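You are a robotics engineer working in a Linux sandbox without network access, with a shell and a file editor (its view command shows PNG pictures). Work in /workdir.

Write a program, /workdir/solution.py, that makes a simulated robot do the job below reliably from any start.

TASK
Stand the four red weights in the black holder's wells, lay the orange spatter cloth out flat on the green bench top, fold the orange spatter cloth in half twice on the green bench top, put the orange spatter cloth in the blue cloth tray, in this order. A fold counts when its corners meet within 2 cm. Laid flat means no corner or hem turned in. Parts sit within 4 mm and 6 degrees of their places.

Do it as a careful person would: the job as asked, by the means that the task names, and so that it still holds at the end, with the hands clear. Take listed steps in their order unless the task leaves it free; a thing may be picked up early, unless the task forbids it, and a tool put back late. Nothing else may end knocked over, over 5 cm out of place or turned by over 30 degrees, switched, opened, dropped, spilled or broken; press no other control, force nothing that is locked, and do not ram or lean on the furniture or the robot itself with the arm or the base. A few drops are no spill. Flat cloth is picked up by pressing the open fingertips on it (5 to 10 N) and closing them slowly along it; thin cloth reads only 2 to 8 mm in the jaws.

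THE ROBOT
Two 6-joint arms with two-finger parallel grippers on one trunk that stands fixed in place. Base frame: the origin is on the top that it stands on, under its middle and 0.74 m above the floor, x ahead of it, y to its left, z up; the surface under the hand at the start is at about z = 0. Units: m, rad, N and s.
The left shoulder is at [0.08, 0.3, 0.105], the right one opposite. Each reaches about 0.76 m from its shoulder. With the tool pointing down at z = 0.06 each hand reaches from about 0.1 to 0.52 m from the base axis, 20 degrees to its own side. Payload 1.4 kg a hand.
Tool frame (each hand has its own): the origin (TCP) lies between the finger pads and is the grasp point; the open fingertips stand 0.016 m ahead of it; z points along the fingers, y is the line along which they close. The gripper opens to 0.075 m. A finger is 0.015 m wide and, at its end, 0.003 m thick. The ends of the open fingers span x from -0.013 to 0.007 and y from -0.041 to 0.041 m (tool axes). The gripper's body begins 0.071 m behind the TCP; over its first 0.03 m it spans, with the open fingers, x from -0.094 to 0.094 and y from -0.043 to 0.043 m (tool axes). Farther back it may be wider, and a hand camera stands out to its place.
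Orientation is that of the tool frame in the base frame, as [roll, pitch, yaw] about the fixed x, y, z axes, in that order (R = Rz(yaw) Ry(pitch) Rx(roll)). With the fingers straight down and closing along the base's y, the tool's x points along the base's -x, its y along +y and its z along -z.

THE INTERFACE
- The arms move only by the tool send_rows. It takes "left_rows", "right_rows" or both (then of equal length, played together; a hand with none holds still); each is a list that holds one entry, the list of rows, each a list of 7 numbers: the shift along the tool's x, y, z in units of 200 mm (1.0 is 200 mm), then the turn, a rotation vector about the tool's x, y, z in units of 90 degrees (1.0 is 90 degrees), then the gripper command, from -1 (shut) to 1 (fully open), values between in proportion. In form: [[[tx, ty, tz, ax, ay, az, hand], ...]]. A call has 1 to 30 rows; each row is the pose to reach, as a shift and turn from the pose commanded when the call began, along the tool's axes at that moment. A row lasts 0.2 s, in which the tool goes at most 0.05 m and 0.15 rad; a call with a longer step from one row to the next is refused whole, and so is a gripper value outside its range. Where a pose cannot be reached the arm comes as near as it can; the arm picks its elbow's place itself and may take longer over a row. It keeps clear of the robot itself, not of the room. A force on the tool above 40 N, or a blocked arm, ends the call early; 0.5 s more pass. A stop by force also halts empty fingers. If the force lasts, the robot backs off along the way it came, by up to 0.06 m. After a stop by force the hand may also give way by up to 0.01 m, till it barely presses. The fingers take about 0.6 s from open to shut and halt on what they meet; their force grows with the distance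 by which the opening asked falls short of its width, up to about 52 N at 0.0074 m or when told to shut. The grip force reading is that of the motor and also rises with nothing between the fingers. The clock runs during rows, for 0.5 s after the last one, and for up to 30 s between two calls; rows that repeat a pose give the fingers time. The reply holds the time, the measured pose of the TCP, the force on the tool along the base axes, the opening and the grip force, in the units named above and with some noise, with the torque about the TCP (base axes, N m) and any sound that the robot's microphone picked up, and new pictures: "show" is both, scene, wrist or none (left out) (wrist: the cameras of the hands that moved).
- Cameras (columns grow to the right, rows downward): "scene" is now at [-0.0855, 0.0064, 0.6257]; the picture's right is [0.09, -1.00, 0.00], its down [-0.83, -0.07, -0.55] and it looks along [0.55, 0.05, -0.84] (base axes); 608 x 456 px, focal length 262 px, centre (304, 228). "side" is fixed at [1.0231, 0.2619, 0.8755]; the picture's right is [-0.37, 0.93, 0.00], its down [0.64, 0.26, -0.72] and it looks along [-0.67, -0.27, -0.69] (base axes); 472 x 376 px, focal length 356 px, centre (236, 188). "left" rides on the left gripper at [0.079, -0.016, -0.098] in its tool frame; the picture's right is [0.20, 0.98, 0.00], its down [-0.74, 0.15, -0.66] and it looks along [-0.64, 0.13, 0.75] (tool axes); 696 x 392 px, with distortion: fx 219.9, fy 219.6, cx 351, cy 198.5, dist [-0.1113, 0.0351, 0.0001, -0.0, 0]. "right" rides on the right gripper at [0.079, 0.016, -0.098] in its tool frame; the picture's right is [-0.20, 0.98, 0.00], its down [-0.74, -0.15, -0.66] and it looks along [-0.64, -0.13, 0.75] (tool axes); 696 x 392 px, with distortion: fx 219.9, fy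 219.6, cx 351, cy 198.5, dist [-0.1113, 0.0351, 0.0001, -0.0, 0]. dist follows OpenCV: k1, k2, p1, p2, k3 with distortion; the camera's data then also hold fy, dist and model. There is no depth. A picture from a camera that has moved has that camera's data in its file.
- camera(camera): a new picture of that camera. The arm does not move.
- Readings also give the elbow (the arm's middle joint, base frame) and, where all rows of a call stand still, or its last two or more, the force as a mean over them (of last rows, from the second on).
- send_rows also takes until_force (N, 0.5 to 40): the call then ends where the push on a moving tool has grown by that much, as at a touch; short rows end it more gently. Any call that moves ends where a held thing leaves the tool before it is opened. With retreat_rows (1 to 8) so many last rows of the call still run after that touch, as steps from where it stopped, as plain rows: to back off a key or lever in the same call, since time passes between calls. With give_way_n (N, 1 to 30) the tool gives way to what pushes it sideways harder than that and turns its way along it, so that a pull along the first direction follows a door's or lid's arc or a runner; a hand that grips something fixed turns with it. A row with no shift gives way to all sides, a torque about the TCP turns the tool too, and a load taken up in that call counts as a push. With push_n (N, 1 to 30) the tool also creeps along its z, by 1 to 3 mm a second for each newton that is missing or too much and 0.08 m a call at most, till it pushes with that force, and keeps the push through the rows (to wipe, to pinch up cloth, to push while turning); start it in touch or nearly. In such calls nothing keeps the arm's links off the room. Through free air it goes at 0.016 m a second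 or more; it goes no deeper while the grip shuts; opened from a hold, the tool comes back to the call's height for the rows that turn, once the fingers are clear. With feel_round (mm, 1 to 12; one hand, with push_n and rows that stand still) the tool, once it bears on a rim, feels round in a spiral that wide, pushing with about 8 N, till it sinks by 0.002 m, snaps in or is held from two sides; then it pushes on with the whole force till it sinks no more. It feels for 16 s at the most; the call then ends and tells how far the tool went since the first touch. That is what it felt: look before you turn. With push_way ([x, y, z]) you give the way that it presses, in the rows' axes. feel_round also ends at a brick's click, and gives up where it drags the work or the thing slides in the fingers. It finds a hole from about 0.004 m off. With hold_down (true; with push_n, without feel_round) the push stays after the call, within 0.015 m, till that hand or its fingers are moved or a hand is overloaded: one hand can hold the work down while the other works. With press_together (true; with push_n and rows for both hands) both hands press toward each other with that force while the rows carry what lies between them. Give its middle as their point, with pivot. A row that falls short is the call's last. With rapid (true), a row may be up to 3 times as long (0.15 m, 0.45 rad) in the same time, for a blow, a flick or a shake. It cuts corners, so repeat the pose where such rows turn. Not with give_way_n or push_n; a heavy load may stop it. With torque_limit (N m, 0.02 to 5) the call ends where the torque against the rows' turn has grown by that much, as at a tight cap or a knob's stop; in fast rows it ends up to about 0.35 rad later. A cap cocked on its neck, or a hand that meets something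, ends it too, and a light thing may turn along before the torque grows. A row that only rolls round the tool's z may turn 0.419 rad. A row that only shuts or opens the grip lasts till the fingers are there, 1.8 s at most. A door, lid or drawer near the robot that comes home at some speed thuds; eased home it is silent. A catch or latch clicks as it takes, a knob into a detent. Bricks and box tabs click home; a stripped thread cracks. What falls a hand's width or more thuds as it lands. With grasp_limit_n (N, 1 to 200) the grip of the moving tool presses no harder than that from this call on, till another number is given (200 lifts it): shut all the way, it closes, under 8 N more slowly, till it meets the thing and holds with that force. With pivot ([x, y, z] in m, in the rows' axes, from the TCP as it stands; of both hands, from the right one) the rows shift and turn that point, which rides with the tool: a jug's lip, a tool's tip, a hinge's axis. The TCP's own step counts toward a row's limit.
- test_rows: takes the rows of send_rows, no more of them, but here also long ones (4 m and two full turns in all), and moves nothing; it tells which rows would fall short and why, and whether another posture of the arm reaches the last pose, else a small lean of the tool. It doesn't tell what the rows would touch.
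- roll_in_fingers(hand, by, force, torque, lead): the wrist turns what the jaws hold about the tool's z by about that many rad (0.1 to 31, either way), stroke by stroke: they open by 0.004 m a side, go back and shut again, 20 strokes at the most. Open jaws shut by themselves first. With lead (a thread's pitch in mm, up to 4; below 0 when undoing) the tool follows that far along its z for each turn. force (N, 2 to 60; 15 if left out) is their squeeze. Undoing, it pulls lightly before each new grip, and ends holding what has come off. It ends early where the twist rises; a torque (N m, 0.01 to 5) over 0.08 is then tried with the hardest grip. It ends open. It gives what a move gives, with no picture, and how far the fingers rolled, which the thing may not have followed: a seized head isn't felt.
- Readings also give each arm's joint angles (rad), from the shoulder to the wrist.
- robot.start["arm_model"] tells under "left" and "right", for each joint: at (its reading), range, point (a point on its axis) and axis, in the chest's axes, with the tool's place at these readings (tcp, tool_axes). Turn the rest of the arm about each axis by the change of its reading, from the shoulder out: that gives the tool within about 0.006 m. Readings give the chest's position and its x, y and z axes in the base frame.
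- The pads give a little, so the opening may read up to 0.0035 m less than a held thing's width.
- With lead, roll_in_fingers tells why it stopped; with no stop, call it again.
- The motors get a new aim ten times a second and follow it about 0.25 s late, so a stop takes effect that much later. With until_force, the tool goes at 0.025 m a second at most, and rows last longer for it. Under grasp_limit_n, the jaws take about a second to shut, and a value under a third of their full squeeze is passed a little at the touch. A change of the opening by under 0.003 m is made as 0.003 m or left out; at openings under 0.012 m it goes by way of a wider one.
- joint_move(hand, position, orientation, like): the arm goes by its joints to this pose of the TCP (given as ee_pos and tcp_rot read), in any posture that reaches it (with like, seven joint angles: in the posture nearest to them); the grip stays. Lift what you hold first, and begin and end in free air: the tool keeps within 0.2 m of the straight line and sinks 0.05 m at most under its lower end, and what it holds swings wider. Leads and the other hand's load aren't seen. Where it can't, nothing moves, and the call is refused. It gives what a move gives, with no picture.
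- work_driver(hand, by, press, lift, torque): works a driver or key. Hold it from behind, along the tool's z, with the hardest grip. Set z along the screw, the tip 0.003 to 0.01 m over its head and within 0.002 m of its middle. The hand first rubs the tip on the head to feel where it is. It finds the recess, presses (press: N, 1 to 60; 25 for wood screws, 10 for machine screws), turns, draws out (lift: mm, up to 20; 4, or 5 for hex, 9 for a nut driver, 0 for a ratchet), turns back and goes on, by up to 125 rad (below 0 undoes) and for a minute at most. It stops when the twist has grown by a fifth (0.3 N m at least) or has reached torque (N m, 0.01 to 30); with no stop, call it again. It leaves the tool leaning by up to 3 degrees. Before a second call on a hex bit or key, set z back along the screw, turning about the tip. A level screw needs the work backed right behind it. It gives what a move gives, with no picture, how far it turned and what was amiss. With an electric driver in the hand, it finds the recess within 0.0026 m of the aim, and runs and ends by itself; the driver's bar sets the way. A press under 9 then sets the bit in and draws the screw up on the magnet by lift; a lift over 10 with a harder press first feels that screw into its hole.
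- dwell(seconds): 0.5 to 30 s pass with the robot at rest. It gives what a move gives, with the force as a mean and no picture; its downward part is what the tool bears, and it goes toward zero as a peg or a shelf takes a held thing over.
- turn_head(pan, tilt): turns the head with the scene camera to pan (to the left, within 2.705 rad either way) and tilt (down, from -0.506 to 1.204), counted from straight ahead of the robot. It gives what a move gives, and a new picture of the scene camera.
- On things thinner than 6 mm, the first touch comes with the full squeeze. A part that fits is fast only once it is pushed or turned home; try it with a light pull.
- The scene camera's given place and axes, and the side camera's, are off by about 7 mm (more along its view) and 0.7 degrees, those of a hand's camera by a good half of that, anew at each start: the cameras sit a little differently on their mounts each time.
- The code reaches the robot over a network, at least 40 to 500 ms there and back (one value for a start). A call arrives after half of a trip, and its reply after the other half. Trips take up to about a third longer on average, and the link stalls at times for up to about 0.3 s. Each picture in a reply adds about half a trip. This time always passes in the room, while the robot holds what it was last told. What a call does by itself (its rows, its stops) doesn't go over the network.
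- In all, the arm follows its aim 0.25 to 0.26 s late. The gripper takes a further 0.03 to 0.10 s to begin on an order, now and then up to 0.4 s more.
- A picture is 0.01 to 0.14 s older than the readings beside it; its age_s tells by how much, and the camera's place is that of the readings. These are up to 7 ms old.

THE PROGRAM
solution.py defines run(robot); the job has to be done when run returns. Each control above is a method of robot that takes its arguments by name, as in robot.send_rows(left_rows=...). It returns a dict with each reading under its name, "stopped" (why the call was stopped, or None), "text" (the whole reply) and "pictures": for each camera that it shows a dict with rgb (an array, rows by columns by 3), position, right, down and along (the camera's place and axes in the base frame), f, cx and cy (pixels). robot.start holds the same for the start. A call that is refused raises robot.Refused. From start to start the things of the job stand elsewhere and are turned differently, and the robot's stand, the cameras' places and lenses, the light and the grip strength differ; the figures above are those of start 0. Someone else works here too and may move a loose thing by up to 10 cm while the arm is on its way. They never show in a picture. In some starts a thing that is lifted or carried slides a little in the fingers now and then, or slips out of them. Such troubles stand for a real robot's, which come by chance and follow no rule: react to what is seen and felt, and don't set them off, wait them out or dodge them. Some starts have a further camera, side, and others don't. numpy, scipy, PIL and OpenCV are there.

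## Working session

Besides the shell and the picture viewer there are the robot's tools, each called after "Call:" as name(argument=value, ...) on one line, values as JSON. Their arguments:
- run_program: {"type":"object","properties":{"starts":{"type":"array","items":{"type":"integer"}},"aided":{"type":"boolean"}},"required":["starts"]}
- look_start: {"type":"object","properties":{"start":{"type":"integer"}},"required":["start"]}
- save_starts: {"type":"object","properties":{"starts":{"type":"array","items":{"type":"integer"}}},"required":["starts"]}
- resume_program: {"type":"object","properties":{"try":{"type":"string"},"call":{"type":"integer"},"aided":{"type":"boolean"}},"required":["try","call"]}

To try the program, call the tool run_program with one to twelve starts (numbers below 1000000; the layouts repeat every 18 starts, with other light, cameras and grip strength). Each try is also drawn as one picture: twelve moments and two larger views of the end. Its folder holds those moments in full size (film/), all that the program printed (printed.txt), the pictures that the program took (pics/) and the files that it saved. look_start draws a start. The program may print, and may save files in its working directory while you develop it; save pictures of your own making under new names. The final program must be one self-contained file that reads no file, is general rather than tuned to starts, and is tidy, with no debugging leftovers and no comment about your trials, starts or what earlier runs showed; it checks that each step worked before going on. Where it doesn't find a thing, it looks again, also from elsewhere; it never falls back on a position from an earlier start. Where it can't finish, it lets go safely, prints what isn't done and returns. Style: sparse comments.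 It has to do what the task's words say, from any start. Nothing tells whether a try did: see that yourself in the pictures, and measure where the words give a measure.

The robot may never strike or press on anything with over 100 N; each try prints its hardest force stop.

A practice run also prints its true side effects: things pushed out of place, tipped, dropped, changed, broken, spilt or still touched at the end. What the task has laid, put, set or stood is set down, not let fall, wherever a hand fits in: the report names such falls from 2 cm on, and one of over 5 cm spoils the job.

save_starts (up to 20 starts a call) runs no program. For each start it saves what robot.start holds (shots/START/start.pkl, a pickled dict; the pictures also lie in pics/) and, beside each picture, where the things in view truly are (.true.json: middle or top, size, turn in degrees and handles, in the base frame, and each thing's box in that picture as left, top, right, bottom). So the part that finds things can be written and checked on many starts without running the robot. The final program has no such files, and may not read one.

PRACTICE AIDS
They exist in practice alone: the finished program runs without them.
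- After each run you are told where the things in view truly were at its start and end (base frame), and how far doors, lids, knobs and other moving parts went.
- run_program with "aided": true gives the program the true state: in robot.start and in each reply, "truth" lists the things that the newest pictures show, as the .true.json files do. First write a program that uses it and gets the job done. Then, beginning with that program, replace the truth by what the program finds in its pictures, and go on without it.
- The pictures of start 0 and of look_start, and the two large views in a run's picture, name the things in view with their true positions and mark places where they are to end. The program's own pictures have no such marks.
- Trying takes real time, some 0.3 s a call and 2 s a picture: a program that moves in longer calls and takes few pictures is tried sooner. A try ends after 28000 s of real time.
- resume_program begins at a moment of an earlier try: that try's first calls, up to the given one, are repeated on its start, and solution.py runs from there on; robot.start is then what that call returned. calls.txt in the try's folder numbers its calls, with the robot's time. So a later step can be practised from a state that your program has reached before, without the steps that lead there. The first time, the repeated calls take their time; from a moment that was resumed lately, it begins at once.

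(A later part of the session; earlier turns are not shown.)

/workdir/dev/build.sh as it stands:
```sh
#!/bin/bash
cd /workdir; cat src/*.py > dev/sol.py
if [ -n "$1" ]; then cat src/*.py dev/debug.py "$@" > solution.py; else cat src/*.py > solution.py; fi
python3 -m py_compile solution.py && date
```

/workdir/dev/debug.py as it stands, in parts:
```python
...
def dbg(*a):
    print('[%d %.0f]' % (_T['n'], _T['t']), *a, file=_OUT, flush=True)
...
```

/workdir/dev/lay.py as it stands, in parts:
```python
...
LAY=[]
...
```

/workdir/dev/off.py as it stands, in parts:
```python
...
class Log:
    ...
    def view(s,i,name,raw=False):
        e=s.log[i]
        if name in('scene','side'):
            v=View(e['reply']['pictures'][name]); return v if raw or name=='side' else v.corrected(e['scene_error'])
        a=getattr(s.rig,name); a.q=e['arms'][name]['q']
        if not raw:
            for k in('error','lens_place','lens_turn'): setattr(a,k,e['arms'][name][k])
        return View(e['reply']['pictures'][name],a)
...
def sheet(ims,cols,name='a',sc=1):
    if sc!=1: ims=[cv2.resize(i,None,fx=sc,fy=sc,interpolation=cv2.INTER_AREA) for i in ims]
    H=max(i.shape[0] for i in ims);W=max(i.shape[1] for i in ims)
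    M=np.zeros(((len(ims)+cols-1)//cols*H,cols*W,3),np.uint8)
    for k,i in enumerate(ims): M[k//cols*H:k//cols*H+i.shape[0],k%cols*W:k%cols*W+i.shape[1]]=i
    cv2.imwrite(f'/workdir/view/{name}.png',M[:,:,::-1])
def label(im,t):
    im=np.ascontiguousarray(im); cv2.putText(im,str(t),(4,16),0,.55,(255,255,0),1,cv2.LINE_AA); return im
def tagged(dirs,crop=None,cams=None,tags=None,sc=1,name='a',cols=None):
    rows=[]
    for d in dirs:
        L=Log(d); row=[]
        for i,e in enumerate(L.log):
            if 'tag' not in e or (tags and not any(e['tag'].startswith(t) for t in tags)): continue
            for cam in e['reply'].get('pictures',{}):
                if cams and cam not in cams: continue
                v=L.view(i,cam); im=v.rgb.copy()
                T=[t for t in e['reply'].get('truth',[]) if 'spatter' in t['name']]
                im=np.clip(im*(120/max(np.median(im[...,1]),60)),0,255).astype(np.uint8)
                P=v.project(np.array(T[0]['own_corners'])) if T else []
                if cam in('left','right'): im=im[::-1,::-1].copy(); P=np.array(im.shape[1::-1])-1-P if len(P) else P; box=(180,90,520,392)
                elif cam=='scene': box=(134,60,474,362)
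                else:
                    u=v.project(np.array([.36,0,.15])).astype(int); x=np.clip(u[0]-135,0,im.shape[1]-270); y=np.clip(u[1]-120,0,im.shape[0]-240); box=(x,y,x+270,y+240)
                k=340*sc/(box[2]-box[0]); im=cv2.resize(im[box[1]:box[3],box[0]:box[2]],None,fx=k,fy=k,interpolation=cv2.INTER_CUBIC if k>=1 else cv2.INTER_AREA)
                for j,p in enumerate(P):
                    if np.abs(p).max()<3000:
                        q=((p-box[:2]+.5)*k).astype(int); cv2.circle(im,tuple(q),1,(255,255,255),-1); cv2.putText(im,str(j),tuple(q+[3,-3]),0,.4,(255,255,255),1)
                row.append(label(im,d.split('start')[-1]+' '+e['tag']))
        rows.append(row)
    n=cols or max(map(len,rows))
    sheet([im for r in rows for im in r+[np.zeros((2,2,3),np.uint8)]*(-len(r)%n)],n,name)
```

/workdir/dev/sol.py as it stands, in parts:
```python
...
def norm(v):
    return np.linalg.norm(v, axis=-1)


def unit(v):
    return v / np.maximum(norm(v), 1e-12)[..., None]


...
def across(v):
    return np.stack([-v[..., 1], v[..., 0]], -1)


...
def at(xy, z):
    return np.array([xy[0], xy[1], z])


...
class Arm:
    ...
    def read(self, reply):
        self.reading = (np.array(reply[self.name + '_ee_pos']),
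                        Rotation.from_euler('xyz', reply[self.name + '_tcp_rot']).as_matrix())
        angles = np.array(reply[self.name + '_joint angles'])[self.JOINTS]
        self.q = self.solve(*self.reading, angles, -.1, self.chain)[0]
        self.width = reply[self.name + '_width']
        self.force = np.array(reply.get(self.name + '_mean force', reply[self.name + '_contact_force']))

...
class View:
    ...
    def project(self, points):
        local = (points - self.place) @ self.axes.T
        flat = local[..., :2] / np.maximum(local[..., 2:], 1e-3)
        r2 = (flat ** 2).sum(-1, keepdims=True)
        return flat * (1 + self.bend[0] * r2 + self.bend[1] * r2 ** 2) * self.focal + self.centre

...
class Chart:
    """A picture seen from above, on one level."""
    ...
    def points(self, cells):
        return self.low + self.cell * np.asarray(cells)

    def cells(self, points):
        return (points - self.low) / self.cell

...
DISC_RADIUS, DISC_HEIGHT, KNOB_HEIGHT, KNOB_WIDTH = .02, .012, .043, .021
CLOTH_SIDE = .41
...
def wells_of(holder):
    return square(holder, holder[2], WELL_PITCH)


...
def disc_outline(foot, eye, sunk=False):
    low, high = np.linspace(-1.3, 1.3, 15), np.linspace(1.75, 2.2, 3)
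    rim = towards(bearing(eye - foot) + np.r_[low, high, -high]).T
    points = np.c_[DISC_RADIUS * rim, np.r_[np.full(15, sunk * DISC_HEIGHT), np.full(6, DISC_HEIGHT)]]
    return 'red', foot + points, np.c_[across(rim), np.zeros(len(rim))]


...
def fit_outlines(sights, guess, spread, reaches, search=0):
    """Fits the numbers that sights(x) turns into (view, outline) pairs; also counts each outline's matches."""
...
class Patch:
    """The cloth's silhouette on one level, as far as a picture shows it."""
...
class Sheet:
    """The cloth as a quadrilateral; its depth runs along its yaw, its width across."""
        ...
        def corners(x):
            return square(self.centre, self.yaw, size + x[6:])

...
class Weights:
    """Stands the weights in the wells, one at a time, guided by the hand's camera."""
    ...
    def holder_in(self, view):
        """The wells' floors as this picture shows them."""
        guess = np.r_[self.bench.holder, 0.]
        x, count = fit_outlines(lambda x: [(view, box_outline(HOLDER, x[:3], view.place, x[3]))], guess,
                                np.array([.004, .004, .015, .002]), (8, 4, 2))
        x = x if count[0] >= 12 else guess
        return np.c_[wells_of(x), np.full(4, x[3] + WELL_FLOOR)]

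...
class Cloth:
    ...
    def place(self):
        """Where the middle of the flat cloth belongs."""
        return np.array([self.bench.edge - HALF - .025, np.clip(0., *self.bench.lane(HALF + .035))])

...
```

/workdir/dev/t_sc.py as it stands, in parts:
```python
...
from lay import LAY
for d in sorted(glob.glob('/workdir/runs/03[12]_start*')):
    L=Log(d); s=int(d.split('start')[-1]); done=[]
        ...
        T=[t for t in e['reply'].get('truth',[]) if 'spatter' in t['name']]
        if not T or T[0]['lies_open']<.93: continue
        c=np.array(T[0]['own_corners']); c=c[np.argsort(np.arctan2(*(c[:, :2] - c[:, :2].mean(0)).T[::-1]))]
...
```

```bash
cd /workdir/dev && ./build.sh >/dev/null && cat > t_chk.py <<'E'
from off import *
from lay import LAY
import re
def cases(pat):
    for d in sorted(glob.glob('/workdir/runs/'+pat)):
        L=Log(d); s=int(d.split('start')[-1]); txt=open(d+'/dbg.txt').read()
        idx={e['n']:i for i,e in enumerate(L.log)}
        for m in re.finditer(r'\[(\d+) \d+\] > check \[view (\d)\]',txt):
            n,k=int(m.group(1)),int(m.group(2)); i=idx[n]
            while 'right' not in L.log[i]['reply'].get('pictures',{}): i-=1
            wells=wells_of(LAY[s%18]['holder'])
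            W=[t for t in L.log[i]['reply'].get('truth',[]) if 'weight' in t['name']]
            w=min(W,key=lambda t:norm(np.array(t['centre'][:2])-wells[k])) if W else None
            yield d,L,i,k,w
if __name__=='__main__':
    ims=[];good=0
    for d,L,i,k,w in cases('03[12]*'):
        bad=w is None or w['centre'][2]>.0285
        if not bad:
            good+=1
            if good%9: continue
        v=L.view(i,'right'); u=v.project(at(wells_of(L.holder)[k],.02)).astype(int)
        im=v.rgb[max(u[1]-80,0):u[1]+80,max(u[0]-80,0):u[0]+80][::-1,::-1]
        ims.append(label(cv2.resize(im,None,fx=1.6,fy=1.6),'%s %s z%.0f t%s'%(d[-7:],L.log[i]['n'],w['centre'][2]*1000,w.get('tilt'))))
    sheet(ims,5)
E
python3 t_chk.py
```

```text
(no output)
```

View /workdir/view/a.png

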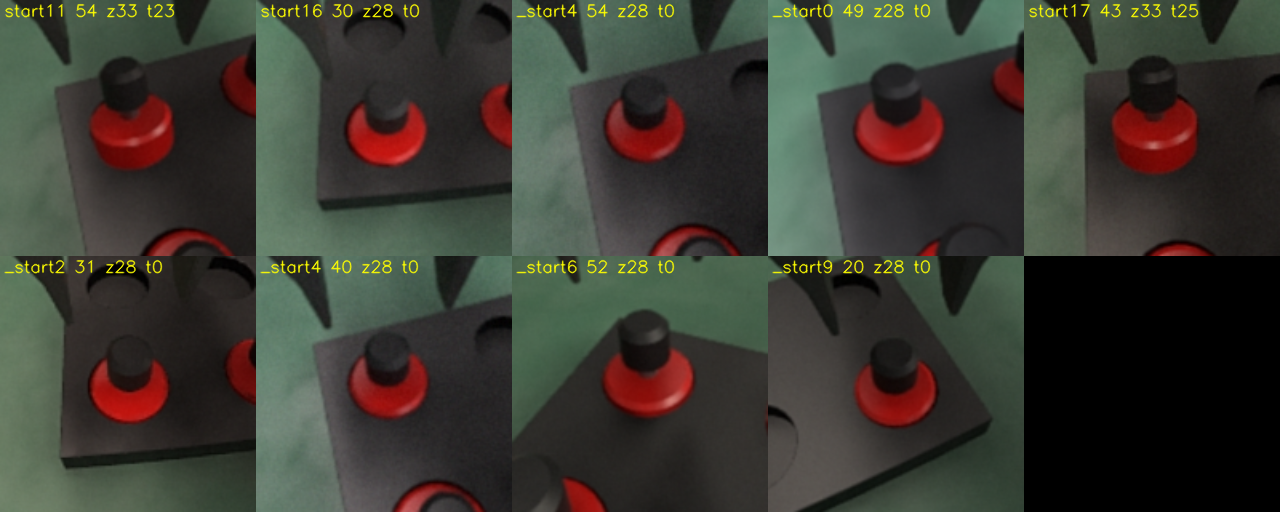

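```bash
cd /workdir/dev && cat > t_chk2.py <<'E'
from t_chk import *
rows=[]
for d,L,i,k,w in cases('03[12]*'):
    v=L.view(i,'right')
    class B: holder=L.holder; holder_arm=None
    W=Weights(None,B); well=W.holder_in(v)[k]
    xy,count=fit_outlines(lambda x:[(v,disc_outline(at(x,well[2]),v.place,sunk=True))],well[:2],.004,(5,3))
    ch=Chart(v,well[2]+DISC_HEIGHT,.0005,xy-.04,xy+.04); m=ch['red']>.5
    P=ch.points(np.argwhere(m)[:,::-1])-xy; r=norm(P); away=unit(xy-v.place[:2]); P=P[r<.035]; r=r[r<.035]
    elev=np.degrees(np.arctan2(v.place[2]-.017,norm(xy-v.place[:2])))
    rows.append((d[-11:],L.log[i]['n'],w['tilt'],count[0],1000*norm(xy-well[:2]),elev,len(P)*.25e-6/(np.pi*4e-4),1000*(P@away).mean(),[round(100*(r>t).mean(),1) for t in (.022,.023,.024,.025)],1000*np.percentile(r,98)))
for r in sorted(rows,key=lambda r:-r[-1])[:14]: print('%s %d tilt %s n %d off %.1f elev %.0f area %.2f away %.1f %s r98 %.1f'%r)
print(np.array([r[3:8] for r in rows if not r[2]]).min(0),np.array([r[3:8] for r in rows if not r[2]]).max(0))
E
python3 t_chk2.py
```

```text
032_start17 43 tilt 25 n 15 off 3.3 elev 65 area 1.04 away -1.2 [np.float64(3.9), np.float64(1.5), np.float64(0.1), np.float64(0.0)] r98 22.7
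031_start11 54 tilt 23 n 16 off 1.6 elev 64 area 1.03 away -1.6 [np.float64(3.3), np.float64(0.8), np.float64(0.0), np.float64(0.0)] r98 22.4
/031_start2 63 tilt 0 n 16 off 0.9 elev 60 area 0.90 away -3.5 [np.float64(2.0), np.float64(0.6), np.float64(0.0), np.float64(0.0)] r98 22.0
/031_start6 20 tilt 0 n 21 off 1.5 elev 63 area 0.80 away -5.4 [np.float64(1.7), np.float64(0.0), np.float64(0.0), np.float64(0.0)] r98 21.9
/032_start1 91 tilt 0 n 21 off 1.5 elev 51 area 0.89 away -4.3 [np.float64(1.1), np.float64(0.0), np.float64(0.0), np.float64(0.0)] r98 21.8
/031_start2 19 tilt 0 n 21 off 0.3 elev 62 area 0.82 away -5.2 [np.float64(1.0), np.float64(0.0), np.float64(0.0), np.float64(0.0)] r98 21.8
/031_start1 20 tilt 0 n 21 off 0.5 elev 61 area 0.82 away -5.0 [np.float64(0.8), np.float64(0.0), np.float64(0.0), np.float64(0.0)] r98 21.8
/032_start5 49 tilt 0 n 21 off 2.1 elev 56 area 0.82 away -5.4 [np.float64(1.2), np.float64(0.0), np.float64(0.0), np.float64(0.0)] r98 21.7
/032_start3 20 tilt 0 n 21 off 1.3 elev 61 area 0.82 away -5.0 [np.float64(0.9), np.float64(0.0), np.float64(0.0), np.float64(0.0)] r98 21.7
/032_start1 19 tilt 0 n 21 off 0.7 elev 61 area 0.82 away -4.8 [np.float64(0.5), np.float64(0.0), np.float64(0.0), np.float64(0.0)] r98 21.6
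/032_start5 29 tilt 0 n 21 off 1.9 elev 62 area 0.80 away -5.2 [np.float64(0.7), np.float64(0.0), np.float64(0.0), np.float64(0.0)] r98 21.6
031_start11 29 tilt 0 n 21 off 0.4 elev 61 area 0.81 away -4.8 [np.float64(0.6), np.float64(0.0), np.float64(0.0), np.float64(0.0)] r98 21.6
/032_start7 48 tilt 0 n 21 off 1.3 elev 58 area 0.77 away -6.1 [np.float64(0.3), np.float64(0.0), np.float64(0.0), np.float64(0.0)] r98 21.6
/032_start2 53 tilt 0 n 21 off 1.3 elev 62 area 0.81 away -5.1 [np.float64(0.1), np.float64(0.0), np.float64(0.0), np.float64(0.0)] r98 21.6
[13.      0.1852 46.4786  0.6768 -6.6567] [21.      2.0577 64.1068  0.8974 -3.2705]
```

```bash
cd /workdir/dev && cat > t_bow.py <<'E'
from off import *
def outline(x,z=.002,n=30):
    c=x[:8].reshape(4,2); hems=np.roll(c,-1,0)-c; s=np.linspace(.04,.96,n)
    bows=x[8:].reshape(4,-1)
    basis=np.array([np.sin((j+1)*np.pi*s) for j in range(bows.shape[1])])
    P=(c[:,None]+s[:,None]*hems[:,None]-(bows@basis)[...,None]*across(unit(hems))[:,None]).reshape(-1,2)
    return 'orange',np.c_[P,np.full(4*n,z)],np.c_[np.repeat(unit(hems),n,0),np.zeros(4*n)]
if __name__=='__main__':
  E={0:[],1:[],2:[]}
  for d in sorted(glob.glob('/workdir/runs/03[12]_start*')):
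    L=Log(d); done=[]
    for i,e in enumerate(L.log):
        if not e.get('tag','').split(' ',1)[-1].startswith('find'): continue
        T=[t for t in e['reply'].get('truth',[]) if 'spatter' in t['name']]
        if not T or T[0]['lies_open']<.9: continue
        c=np.array(T[0]['own_corners']); c=c[np.argsort(np.arctan2(*(c[:, :2] - c[:, :2].mean(0)).T[::-1]))]
        if any(norm(c-o).max()<.004 for o in done) or c[:,2].min()<-.005: continue
        done.append(c)
        v=L.view(i,'scene'); p=Patch(v); S=Sheet(v,p); s='%s %d open %.2f flaw %.0f'%(d[-11:],e['n'],T[0]['lies_open'],1000*S.flaw)
        print(s,'z',np.round(1000*c[:,2]))
        for m in(0,1,2):
            x=fit_outlines(lambda x:[(v,outline(x))],np.r_[S.corners.ravel(),np.zeros(4*m)],np.r_[[.01]*8,[.006]*4*m],(4,3,2))[0] if m else S.corners.ravel()
            k=x[:8].reshape(4,2); fl=norm(k[:,None]-p.rim).min(1)
            dd=1000*(k-c[:,:2]); E[m]+=[(*a,b) for a,b in zip(dd,1000*fl)]
            print('     m%d dx'%m,dd[:,0].round(),'dy',dd[:,1].round(),'flaw',(1000*fl).round(),'bow',(1000*x[8:]).round(), 'mid',((dd[0]+dd[1])[0]/2).round(),((dd[2]+dd[3])[0]/2).round())
E
python3 t_bow.py
```

```text
/031_start1 159 open 0.95 flaw 54 z [ 1.  6.  1. 15.]
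     m0 dx [-60.  -2.  -4.  -8.] dy [-16.  -0.  -1.   0.] flaw [54. 10.  7. 12.] bow [] mid -31.0 -6.0
     m1 dx [-54.  -2.  -3.  -5.] dy [-9.  1.  1.  1.] flaw [44. 10.  8. 11.] bow [ 4. -1. -2.  5.] mid -28.0 -4.0
     m2 dx [-55.  -2.  -3.  -5.] dy [-14.   2.   2.   1.] flaw [49. 10.  9. 10.] bow [ 2. -1. -1. -0. -2. -0.  5.  0.] mid -28.0 -4.0
/032_start0 106 open 0.95 flaw 53 z [3. 1. 0. 1.]
     m0 dx [  4.  -0.  -3. -60.] dy [-4.  1.  2. 81.] flaw [ 5. 10. 15. 53.] bow [] mid 2.0 -31.0
     m1 dx [  7.  -0.  -3. -58.] dy [-4.  2.  1. 77.] flaw [ 3. 10. 14. 49.] bow [ 0. -0.  3.  3.] mid 3.0 -30.0
     m2 dx [  4.   0.  -4. -54.] dy [-3.  1. -1. 82.] flaw [ 4. 11. 12. 51.] bow [ 0.  1. -0. -1.  1.  2.  3.  1.] mid 2.0 -29.0
/032_start0 126 open 0.98 flaw 12 z [3. 1. 1. 1.]
     m0 dx [-4. -7. -4. -2.] dy [-3. -1.  2. -0.] flaw [12. 10. 12.  5.] bow [] mid -6.0 -3.0
     m1 dx [ 1. -6. -4. -0.] dy [-2. -0.  1. -0.] flaw [ 9.  9. 11.  3.] bow [ 1. -1.  0.  5.] mid -3.0 -2.0
     m2 dx [ 3. -4. -6. -2.] dy [-2. -0. -0.  1.] flaw [ 8. 10. 10.  5.] bow [ 1.  0. -1. -2.  1.  1.  5. -2.] mid -0.0 -4.0
/032_start1 259 open 0.98 flaw 16 z [14.  8.  6.  1.]
     m0 dx [-17.  -6.   3.  -0.] dy [-11.   0.   3.  -2.] flaw [16.  2. 10.  5.] bow [] mid -11.0 1.0
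     m1 dx [-15.  -4.   5.   1.] dy [-11.   0.   5.  -1.] flaw [14.  4. 12.  5.] bow [ 0. -3. -2.  2.] mid -9.0 3.0
     m2 dx [-13.  -4.   6.  -0.] dy [-11.   0.   4.  -0.] flaw [13.  4. 12.  6.] bow [ 0.  0. -3.  0. -2.  0.  3. -1.] mid -9.0 3.0
032_start17 246 open 0.96 flaw 10 z [5. 1. 1. 4.]
     m0 dx [-4. -5.  3. -6.] dy [-0.  2. 11. -5.] flaw [5. 5. 9. 5.] bow [] mid -5.0 -1.0
     m1 dx [-1. -3.  7. -3.] dy [ 1.  2. 13. -4.] flaw [ 3.  6. 10.  3.] bow [ 1. -4. -1.  4.] mid -2.0 2.0
     m2 dx [-1. -5.  7. -3.] dy [ 2.  1.  8. -2.] flaw [2. 6. 6. 4.] bow [ 1.  1. -3.  1. -0.  2.  4. -0.] mid -3.0 2.0
/032_start3 109 open 0.90 flaw 32 z [1. 1. 1. 1.]
     m0 dx [-17.  19.  -2. -21.] dy [  9. -23.   1.  30.] flaw [17.  3.  8. 22.] bow [] mid 1.0 -12.0
     m1 dx [-11.  20.  -1. -18.] dy [  1. -30.   2.  31.] flaw [11.  9. 10. 21.] bow [-12.  -2.  -1.   6.] mid 4.0 -9.0
     m2 dx [ -9.  20.  -1. -19.] dy [ -4. -22.  -1.  35.] flaw [11.  2.  8. 26.] bow [-13.  -7.  -1.   0.  -3.   2.   7.  -1.] mid 5.0 -10.0
/032_start3 130 open 0.90 flaw 20 z [1. 5. 1. 1.]
     m0 dx [-25.  -4.  -8.  -3.] dy [ 12. -25.   6.  -1.] flaw [20.  1.  7.  6.] bow [] mid -15.0 -6.0
     m1 dx [-22.  -1.  -4.  -3.] dy [ 30. -28.   6.  -0.] flaw [12.  4. 10.  5.] bow [ 1. -5. -0.  2.] mid -11.0 -4.0
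     m2 dx [-25.  -1.  -5.  -2.] dy [  3. -26.   2.   2.] flaw [22.  2.  8.  5.] bow [-12.  -5.  -4.  -0.   1.   2.   1.   1.] mid -13.0 -3.0
/032_start3 199 open 0.90 flaw 32 z [1. 1. 1. 1.]
     m0 dx [-31.  -8.  -5.  -3.] dy [  2. -56.   1.  -1.] flaw [28. 31.  8.  5.] bow [] mid -19.0 -4.0
     m1 dx [-27.  -3.  -3.  -2.] dy [  2. -32.   2.  -1.] flaw [25.  7. 10.  5.] bow [-12.  -3.  -1.   3.] mid -15.0 -2.0
     m2 dx [-18.  -2.  -4.  -4.] dy [ -2. -54.  -1.   1.] flaw [17. 29.  8.  7.] bow [-3. -5. -5. -1. -0.  2.  8. -3.] mid -10.0 -4.0
/032_start4 105 open 0.97 flaw 11 z [1. 3. 1. 1.]
     m0 dx [-3. -5. -7. -6.] dy [ 1.  2. -3. -2.] flaw [4. 8. 7. 6.] bow [] mid -4.0 -7.0
     m1 dx [-3. -4. -5. -6.] dy [-0.  1. -1. -1.] flaw [ 5. 10. 10.  6.] bow [-1. -2. -2.  0.] mid -4.0 -5.0
     m2 dx [-5. -4. -6. -4.] dy [-1.  2. -2. -0.] flaw [ 7. 10.  9.  4.] bow [-1. -0. -2. -0. -2.  0.  0.  2.] mid -5.0 -5.0
/032_start4 109 open 0.98 flaw 11 z [1. 3. 1. 1.]
     m0 dx [-3. -6. -5. -5.] dy [ 1.  2. -2. -2.] flaw [3. 8. 6. 5.] bow [] mid -4.0 -5.0
     m1 dx [-3. -5. -4. -5.] dy [-1.  0. -1. -1.] flaw [ 4. 10.  7.  6.] bow [-2. -2. -2. -0.] mid -4.0 -4.0
     m2 dx [-4. -5. -4. -4.] dy [-1.  1. -1. -1.] flaw [ 5. 10.  7.  5.] bow [-2. -0. -2.  0. -1.  0. -0.  1.] mid -4.0 -4.0
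/032_start6 203 open 0.95 flaw 17 z [ 1. 20.  1.  1.]
     m0 dx [-16.  12.  -5. -14.] dy [-18.   4.   2.   1.] flaw [15.  1.  7. 17.] bow [] mid -2.0 -10.0
     m1 dx [-12.  17.  -2.  -6.] dy [-18.   4.   1.   1.] flaw [12.  4.  9. 10.] bow [-0. -6.  1.  7.] mid 3.0 -4.0
     m2 dx [-14.  14.  -0.  -4.] dy [-19.   5.   2.   0.] flaw [14.  0. 10.  8.] bow [ 0. -1. -5.  2.  1. -1.  7.  2.] mid 0.0 -2.0
/032_start6 213 open 0.95 flaw 16 z [ 1. 21.  1.  1.]
     m0 dx [-17.  13.  -4. -13.] dy [-17.   6.   2.   2.] flaw [15.  2.  8. 16.] bow [] mid -2.0 -9.0
     m1 dx [-12.  18.  -2.  -6.] dy [-19.   2.   1.   1.] flaw [13.  4.  8. 11.] bow [-4. -4.  2.  7.] mid 3.0 -4.0
     m2 dx [-14.  15.  -1.  -4.] dy [-18.   1.   2.  -0.] flaw [13.  3.  9.  9.] bow [-4.  1. -3.  1.  1. -1.  7.  2.] mid 1.0 -3.0
/032_start6 244 open 0.97 flaw 14 z [1. 5. 1. 1.]
     m0 dx [-16.  -1.  -6. -11.] dy [-16.  -4.   1.   1.] flaw [14.  6.  8. 14.] bow [] mid -9.0 -8.0
     m1 dx [-12.   2.  -2.  -5.] dy [-17.  -5.  -1.   0.] flaw [12.  9.  6.  9.] bow [-2. -5.  2.  6.] mid -5.0 -4.0
     m2 dx [-13.  -0.   1.  -4.] dy [-18.  -5.  -0.  -0.] flaw [13.  7.  7.  8.] bow [-2. -1. -5.  2.  1. -0.  6.  1.] mid -7.0 -2.0
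/032_start7 103 open 0.97 flaw 33 z [ 3.  2.  9. 12.]
     m0 dx [-6. 11. -2. -9.] dy [-1.  4. -3. -3.] flaw [ 9. 14.  4. 10.] bow [] mid 3.0 -5.0
     m1 dx [-1. 14.  1. -2.] dy [-1.  9.  1.  2.] flaw [ 5. 15.  9.  6.] bow [ 3. -3. -7.  8.] mid 6.0 -1.0
     m2 dx [-1. 11.  3. -1.] dy [-1. 11. -0.  4.] flaw [ 5. 11.  9.  7.] bow [ 4. -0. -3.  1. -7.  1.  8.  1.] mid 5.0 1.0
/032_start7 122 open 0.98 flaw 23 z [ 4. 10.  4.  8.]
     m0 dx [-5. -2. -4. -6.] dy [ 0. -1.  3. -2.] flaw [ 6.  0. 10.  8.] bow [] mid -4.0 -5.0
     m1 dx [-1.  0. -2. -2.] dy [-1. -3.  4.  0.] flaw [ 4.  3. 12.  4.] bow [-3. -3. -2.  5.] mid -1.0 -2.0
     m2 dx [-1.  2. -3. -2.] dy [-2. -2.  1.  3.] flaw [4. 4. 9. 5.] bow [-3. -0. -3. -1. -2.  2.  5.  0.] mid 0.0 -2.0
/032_start7 287 open 0.97 flaw 17 z [1. 8. 1. 5.]
     m0 dx [  2.  -4.  -3. -10.] dy [-15.  -3.  -0.  -1.] flaw [17.  5. 17. 10.] bow [] mid -1.0 -6.0
     m1 dx [ 9. -1.  1. -1.] dy [-12.  -0.   1.  -1.] flaw [13.  6. 21.  4.] bow [ 4. -4. -2. 12.] mid 4.0 -0.0
     m2 dx [ 7. -1.  0. -0.] dy [-10.  -1.  -0.  -0.] flaw [11.  7. 20.  4.] bow [ 5.  1. -4. -0. -2.  1. 12.  1.] mid 3.0 -0.0
/032_start7 307 open 0.98 flaw 21 z [1. 6. 4. 6.]
     m0 dx [-7. -3. -4. -9.] dy [-14.   0.   2.  -2.] flaw [21.  5. 11. 11.] bow [] mid -5.0 -6.0
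     m1 dx [ 2.  0.  0. -1.] dy [-11.   2.   1.  -3.] flaw [14.  4. 14.  4.] bow [ 3. -5.  0. 11.] mid 1.0 -1.0
     m2 dx [ 2.  1. -1. -1.] dy [-10.   1.   1.  -2.] flaw [13.  5. 13.  4.] bow [ 4.  1. -5. -1.  0.  0. 11.  0.] mid 2.0 -1.0
/032_start7 322 open 0.95 flaw 22 z [ 1. 17. -1.  6.]
     m0 dx [ -8. -13.  -3.  -9.] dy [-11.   5.   4.   0.] flaw [22. 10. 16. 11.] bow [] mid -11.0 -6.0
     m1 dx [  1. -12.  -2.  -2.] dy [-8.  8.  3. -2.] flaw [14.  7. 16.  4.] bow [ 5. -1.  1. 10.] mid -5.0 -2.0
     m2 dx [  1. -10.  -5.  -2.] dy [-7.  7.  3. -1.] flaw [13.  9. 14.  5.] bow [ 5.  1. -1. -2.  1. -0. 10. -0.] mid -4.0 -3.0
/032_start8 118 open 0.91 flaw 124 z [ 2.  1. -5.  1.]
     m0 dx [ -2.  -3.  -9. -52.] dy [ -1.  -2. -17. 109.] flaw [ 7. 12. 25. 66.] bow [] mid -2.0 -31.0
     m1 dx [ -0.  -3. -10. -41.] dy [ -1.  -1. -18. 105.] flaw [ 5. 12. 24. 60.] bow [1. 1. 2. 7.] mid -1.0 -26.0
     m2 dx [ -1.   1. -14. -37.] dy [ -1.  -1. -18. 103.] flaw [ 6. 13. 21. 56.] bow [ 1. -1.  1. -3.  3.  0.  9.  2.] mid -0.0 -26.0
/032_start8 234 open 0.97 flaw 16 z [1. 7. 1. 1.]
     m0 dx [-6. -4. -6. -3.] dy [ 1. -3.  0. -1.] flaw [ 8. 16. 13.  6.] bow [] mid -5.0 -5.0
     m1 dx [-3. -2. -4.  2.] dy [ 1. -2.  1. -1.] flaw [ 5. 17. 16.  4.] bow [ 1. -3. -1.  5.] mid -3.0 -1.0
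     m2 dx [-2. -3. -4.  1.] dy [ 1. -1. -1.  0.] flaw [ 5. 16. 14.  5.] bow [ 1. -1. -3.  0. -1.  1.  5. -0.] mid -2.0 -1.0
/032_start8 248 open 0.96 flaw 167 z [ 1. 12.  1.  1.]
     m0 dx [-9. -5. -5. -4.] dy [ 3. -2.  2. -1.] flaw [11.  9. 13.  7.] bow [] mid -7.0 -4.0
     m1 dx [-4. -4. -2.  1.] dy [ 1. -3.  3. -0.] flaw [ 7. 11. 15.  5.] bow [-2. -3. -2.  6.] mid -4.0 -1.0
     m2 dx [-4. -4. -1. -0.] dy [ 2. -4.  3.  0.] flaw [ 6. 11. 15.  5.] bow [-2.  0. -3.  1. -2.  0.  6. -0.] mid -4.0 -1.0
/032_start8 388 open 0.96 flaw 16 z [1. 1. 1. 1.]
     m0 dx [-5. -2.  2. -3.] dy [ -5.  -4. -11.   3.] flaw [ 8. 16. 12.  8.] bow [] mid -3.0 -1.0
     m1 dx [3. 1. 3. 0.] dy [ -5.  -3. -14.   1.] flaw [ 5. 17. 11.  5.] bow [ 2. -3.  3.  9.] mid 2.0 2.0
     m2 dx [ 7.  1.  3. -2.] dy [ -5.  -3. -14.   1.] flaw [ 5. 17. 11.  6.] bow [ 2. -0. -3. -0.  3. -1. 10. -2.] mid 4.0 1.0
/032_start8 412 open 0.98 flaw 15 z [7. 3. 1. 8.]
     m0 dx [ -5.  -3.  -4. -27.] dy [ -5.  -1.   2. -10.] flaw [10. 11. 15. 14.] bow [] mid -4.0 -16.0
     m1 dx [ -2.  -2.  -2. -24.] dy [ -4.  -0.  -2. -15.] flaw [ 8. 12. 12.  8.] bow [ 1. -3.  8.  4.] mid -2.0 -13.0
     m2 dx [ -2.  -4.   0. -23.] dy [-4. -1. -4. -9.] flaw [ 8. 11. 12. 12.] bow [ 1.  0. -3.  2.  5.  3.  4.  0.] mid -3.0 -11.0
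/032_start9 215 open 0.98 flaw 9 z [3. 4. 5. 1.]
     m0 dx [-4. -7. -8. -3.] dy [ 0. -1. -2. -0.] flaw [4. 3. 2. 5.] bow [] mid -5.0 -5.0
     m1 dx [-1. -3. -5. -0.] dy [ 0. -1. -1.  1.] flaw [1. 4. 3. 4.] bow [-0. -4. -2.  4.] mid -2.0 -3.0
     m2 dx [-0. -3. -6. -1.] dy [-1. -1. -2.  1.] flaw [1. 4. 2. 5.] bow [-1. -1. -4. -1. -1.  1.  4. -1.] mid -1.0 -4.0
/032_start9 219 open 0.97 flaw 7 z [3. 4. 4. 1.]
     m0 dx [-2. -5. -8. -1.] dy [ 1. -0. -1. -1.] flaw [5. 3. 2. 3.] bow [] mid -4.0 -5.0
     m1 dx [-1. -2. -5.  0.] dy [ 0. -0. -0. -0.] flaw [4. 5. 3. 3.] bow [-0. -5. -0.  2.] mid -1.0 -2.0
     m2 dx [-0. -2. -5. -1.] dy [-0.  0. -1.  0.] flaw [4. 5. 2. 4.] bow [-0. -1. -5. -0. -0.  1.  2. -1.] mid -1.0 -3.0
```

```bash
cd /workdir/dev && cat > t_bow2.py <<'E'
from t_bow import *
ims=[]
for d,n in [('032_start0',126),('032_start1',259),('032_start17',246),('032_start4',109),('032_start6',203),('032_start6',244),('032_start7',103),('032_start7',122),('032_start7',287),('032_start7',307),('032_start7',322),('032_start8',234),('032_start8',388),('032_start8',412),('032_start9',219)]:
    L=Log('/workdir/runs/'+d); i=[i for i,e in enumerate(L.log) if e['n']==n][0]
    v=L.view(i,'scene'); p=Patch(v); S=Sheet(v,p)
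    x=fit_outlines(lambda x:[(v,outline(x))],np.r_[S.corners.ravel(),np.zeros(4)],np.r_[[.01]*8,[.006]*4],(4,3,2))[0]
    o=outline(x,n=100)[1][:,:2]; k=x[:8].reshape(4,2)
    g=norm(o[:,None]-p.rim); inner=norm(o[:,None]-k).min(1)>.035
    hem=max(g.min(0).max(),g.min(1)[inner].max())
    ch=Chart(v,.002,.0015,S.centre-.24,S.centre+.24); im=cv2.remap(v.rgb,ch.pixels,None,cv2.INTER_CUBIC)
    im=np.clip(im*(130/np.median(im[...,1])),0,255).astype(np.uint8)
    for q in ch.cells(o[::4]): cv2.circle(im,tuple(np.round(q).astype(int)),0,(0,0,255),-1)
    T=[t for t in L.log[i]['reply']['truth'] if 'spatter' in t['name']][0]
    for q in ch.cells(np.array(T['own_corners'])[:,:2]): cv2.circle(im,tuple(np.round(q).astype(int)),2,(255,255,255),-1)
    im=np.ascontiguousarray(im.transpose(1,0,2)[::-1,::-1])
    ims.append(label(im,'%s/%d o%.2f hem%.0f a%.3f'%(d[9:],n,T['lies_open'],1000*hem,p.area/CLOTH_SIDE**2)))
sheet(ims,5)
E
python3 t_bow2.py
```

```text
(no output)
```

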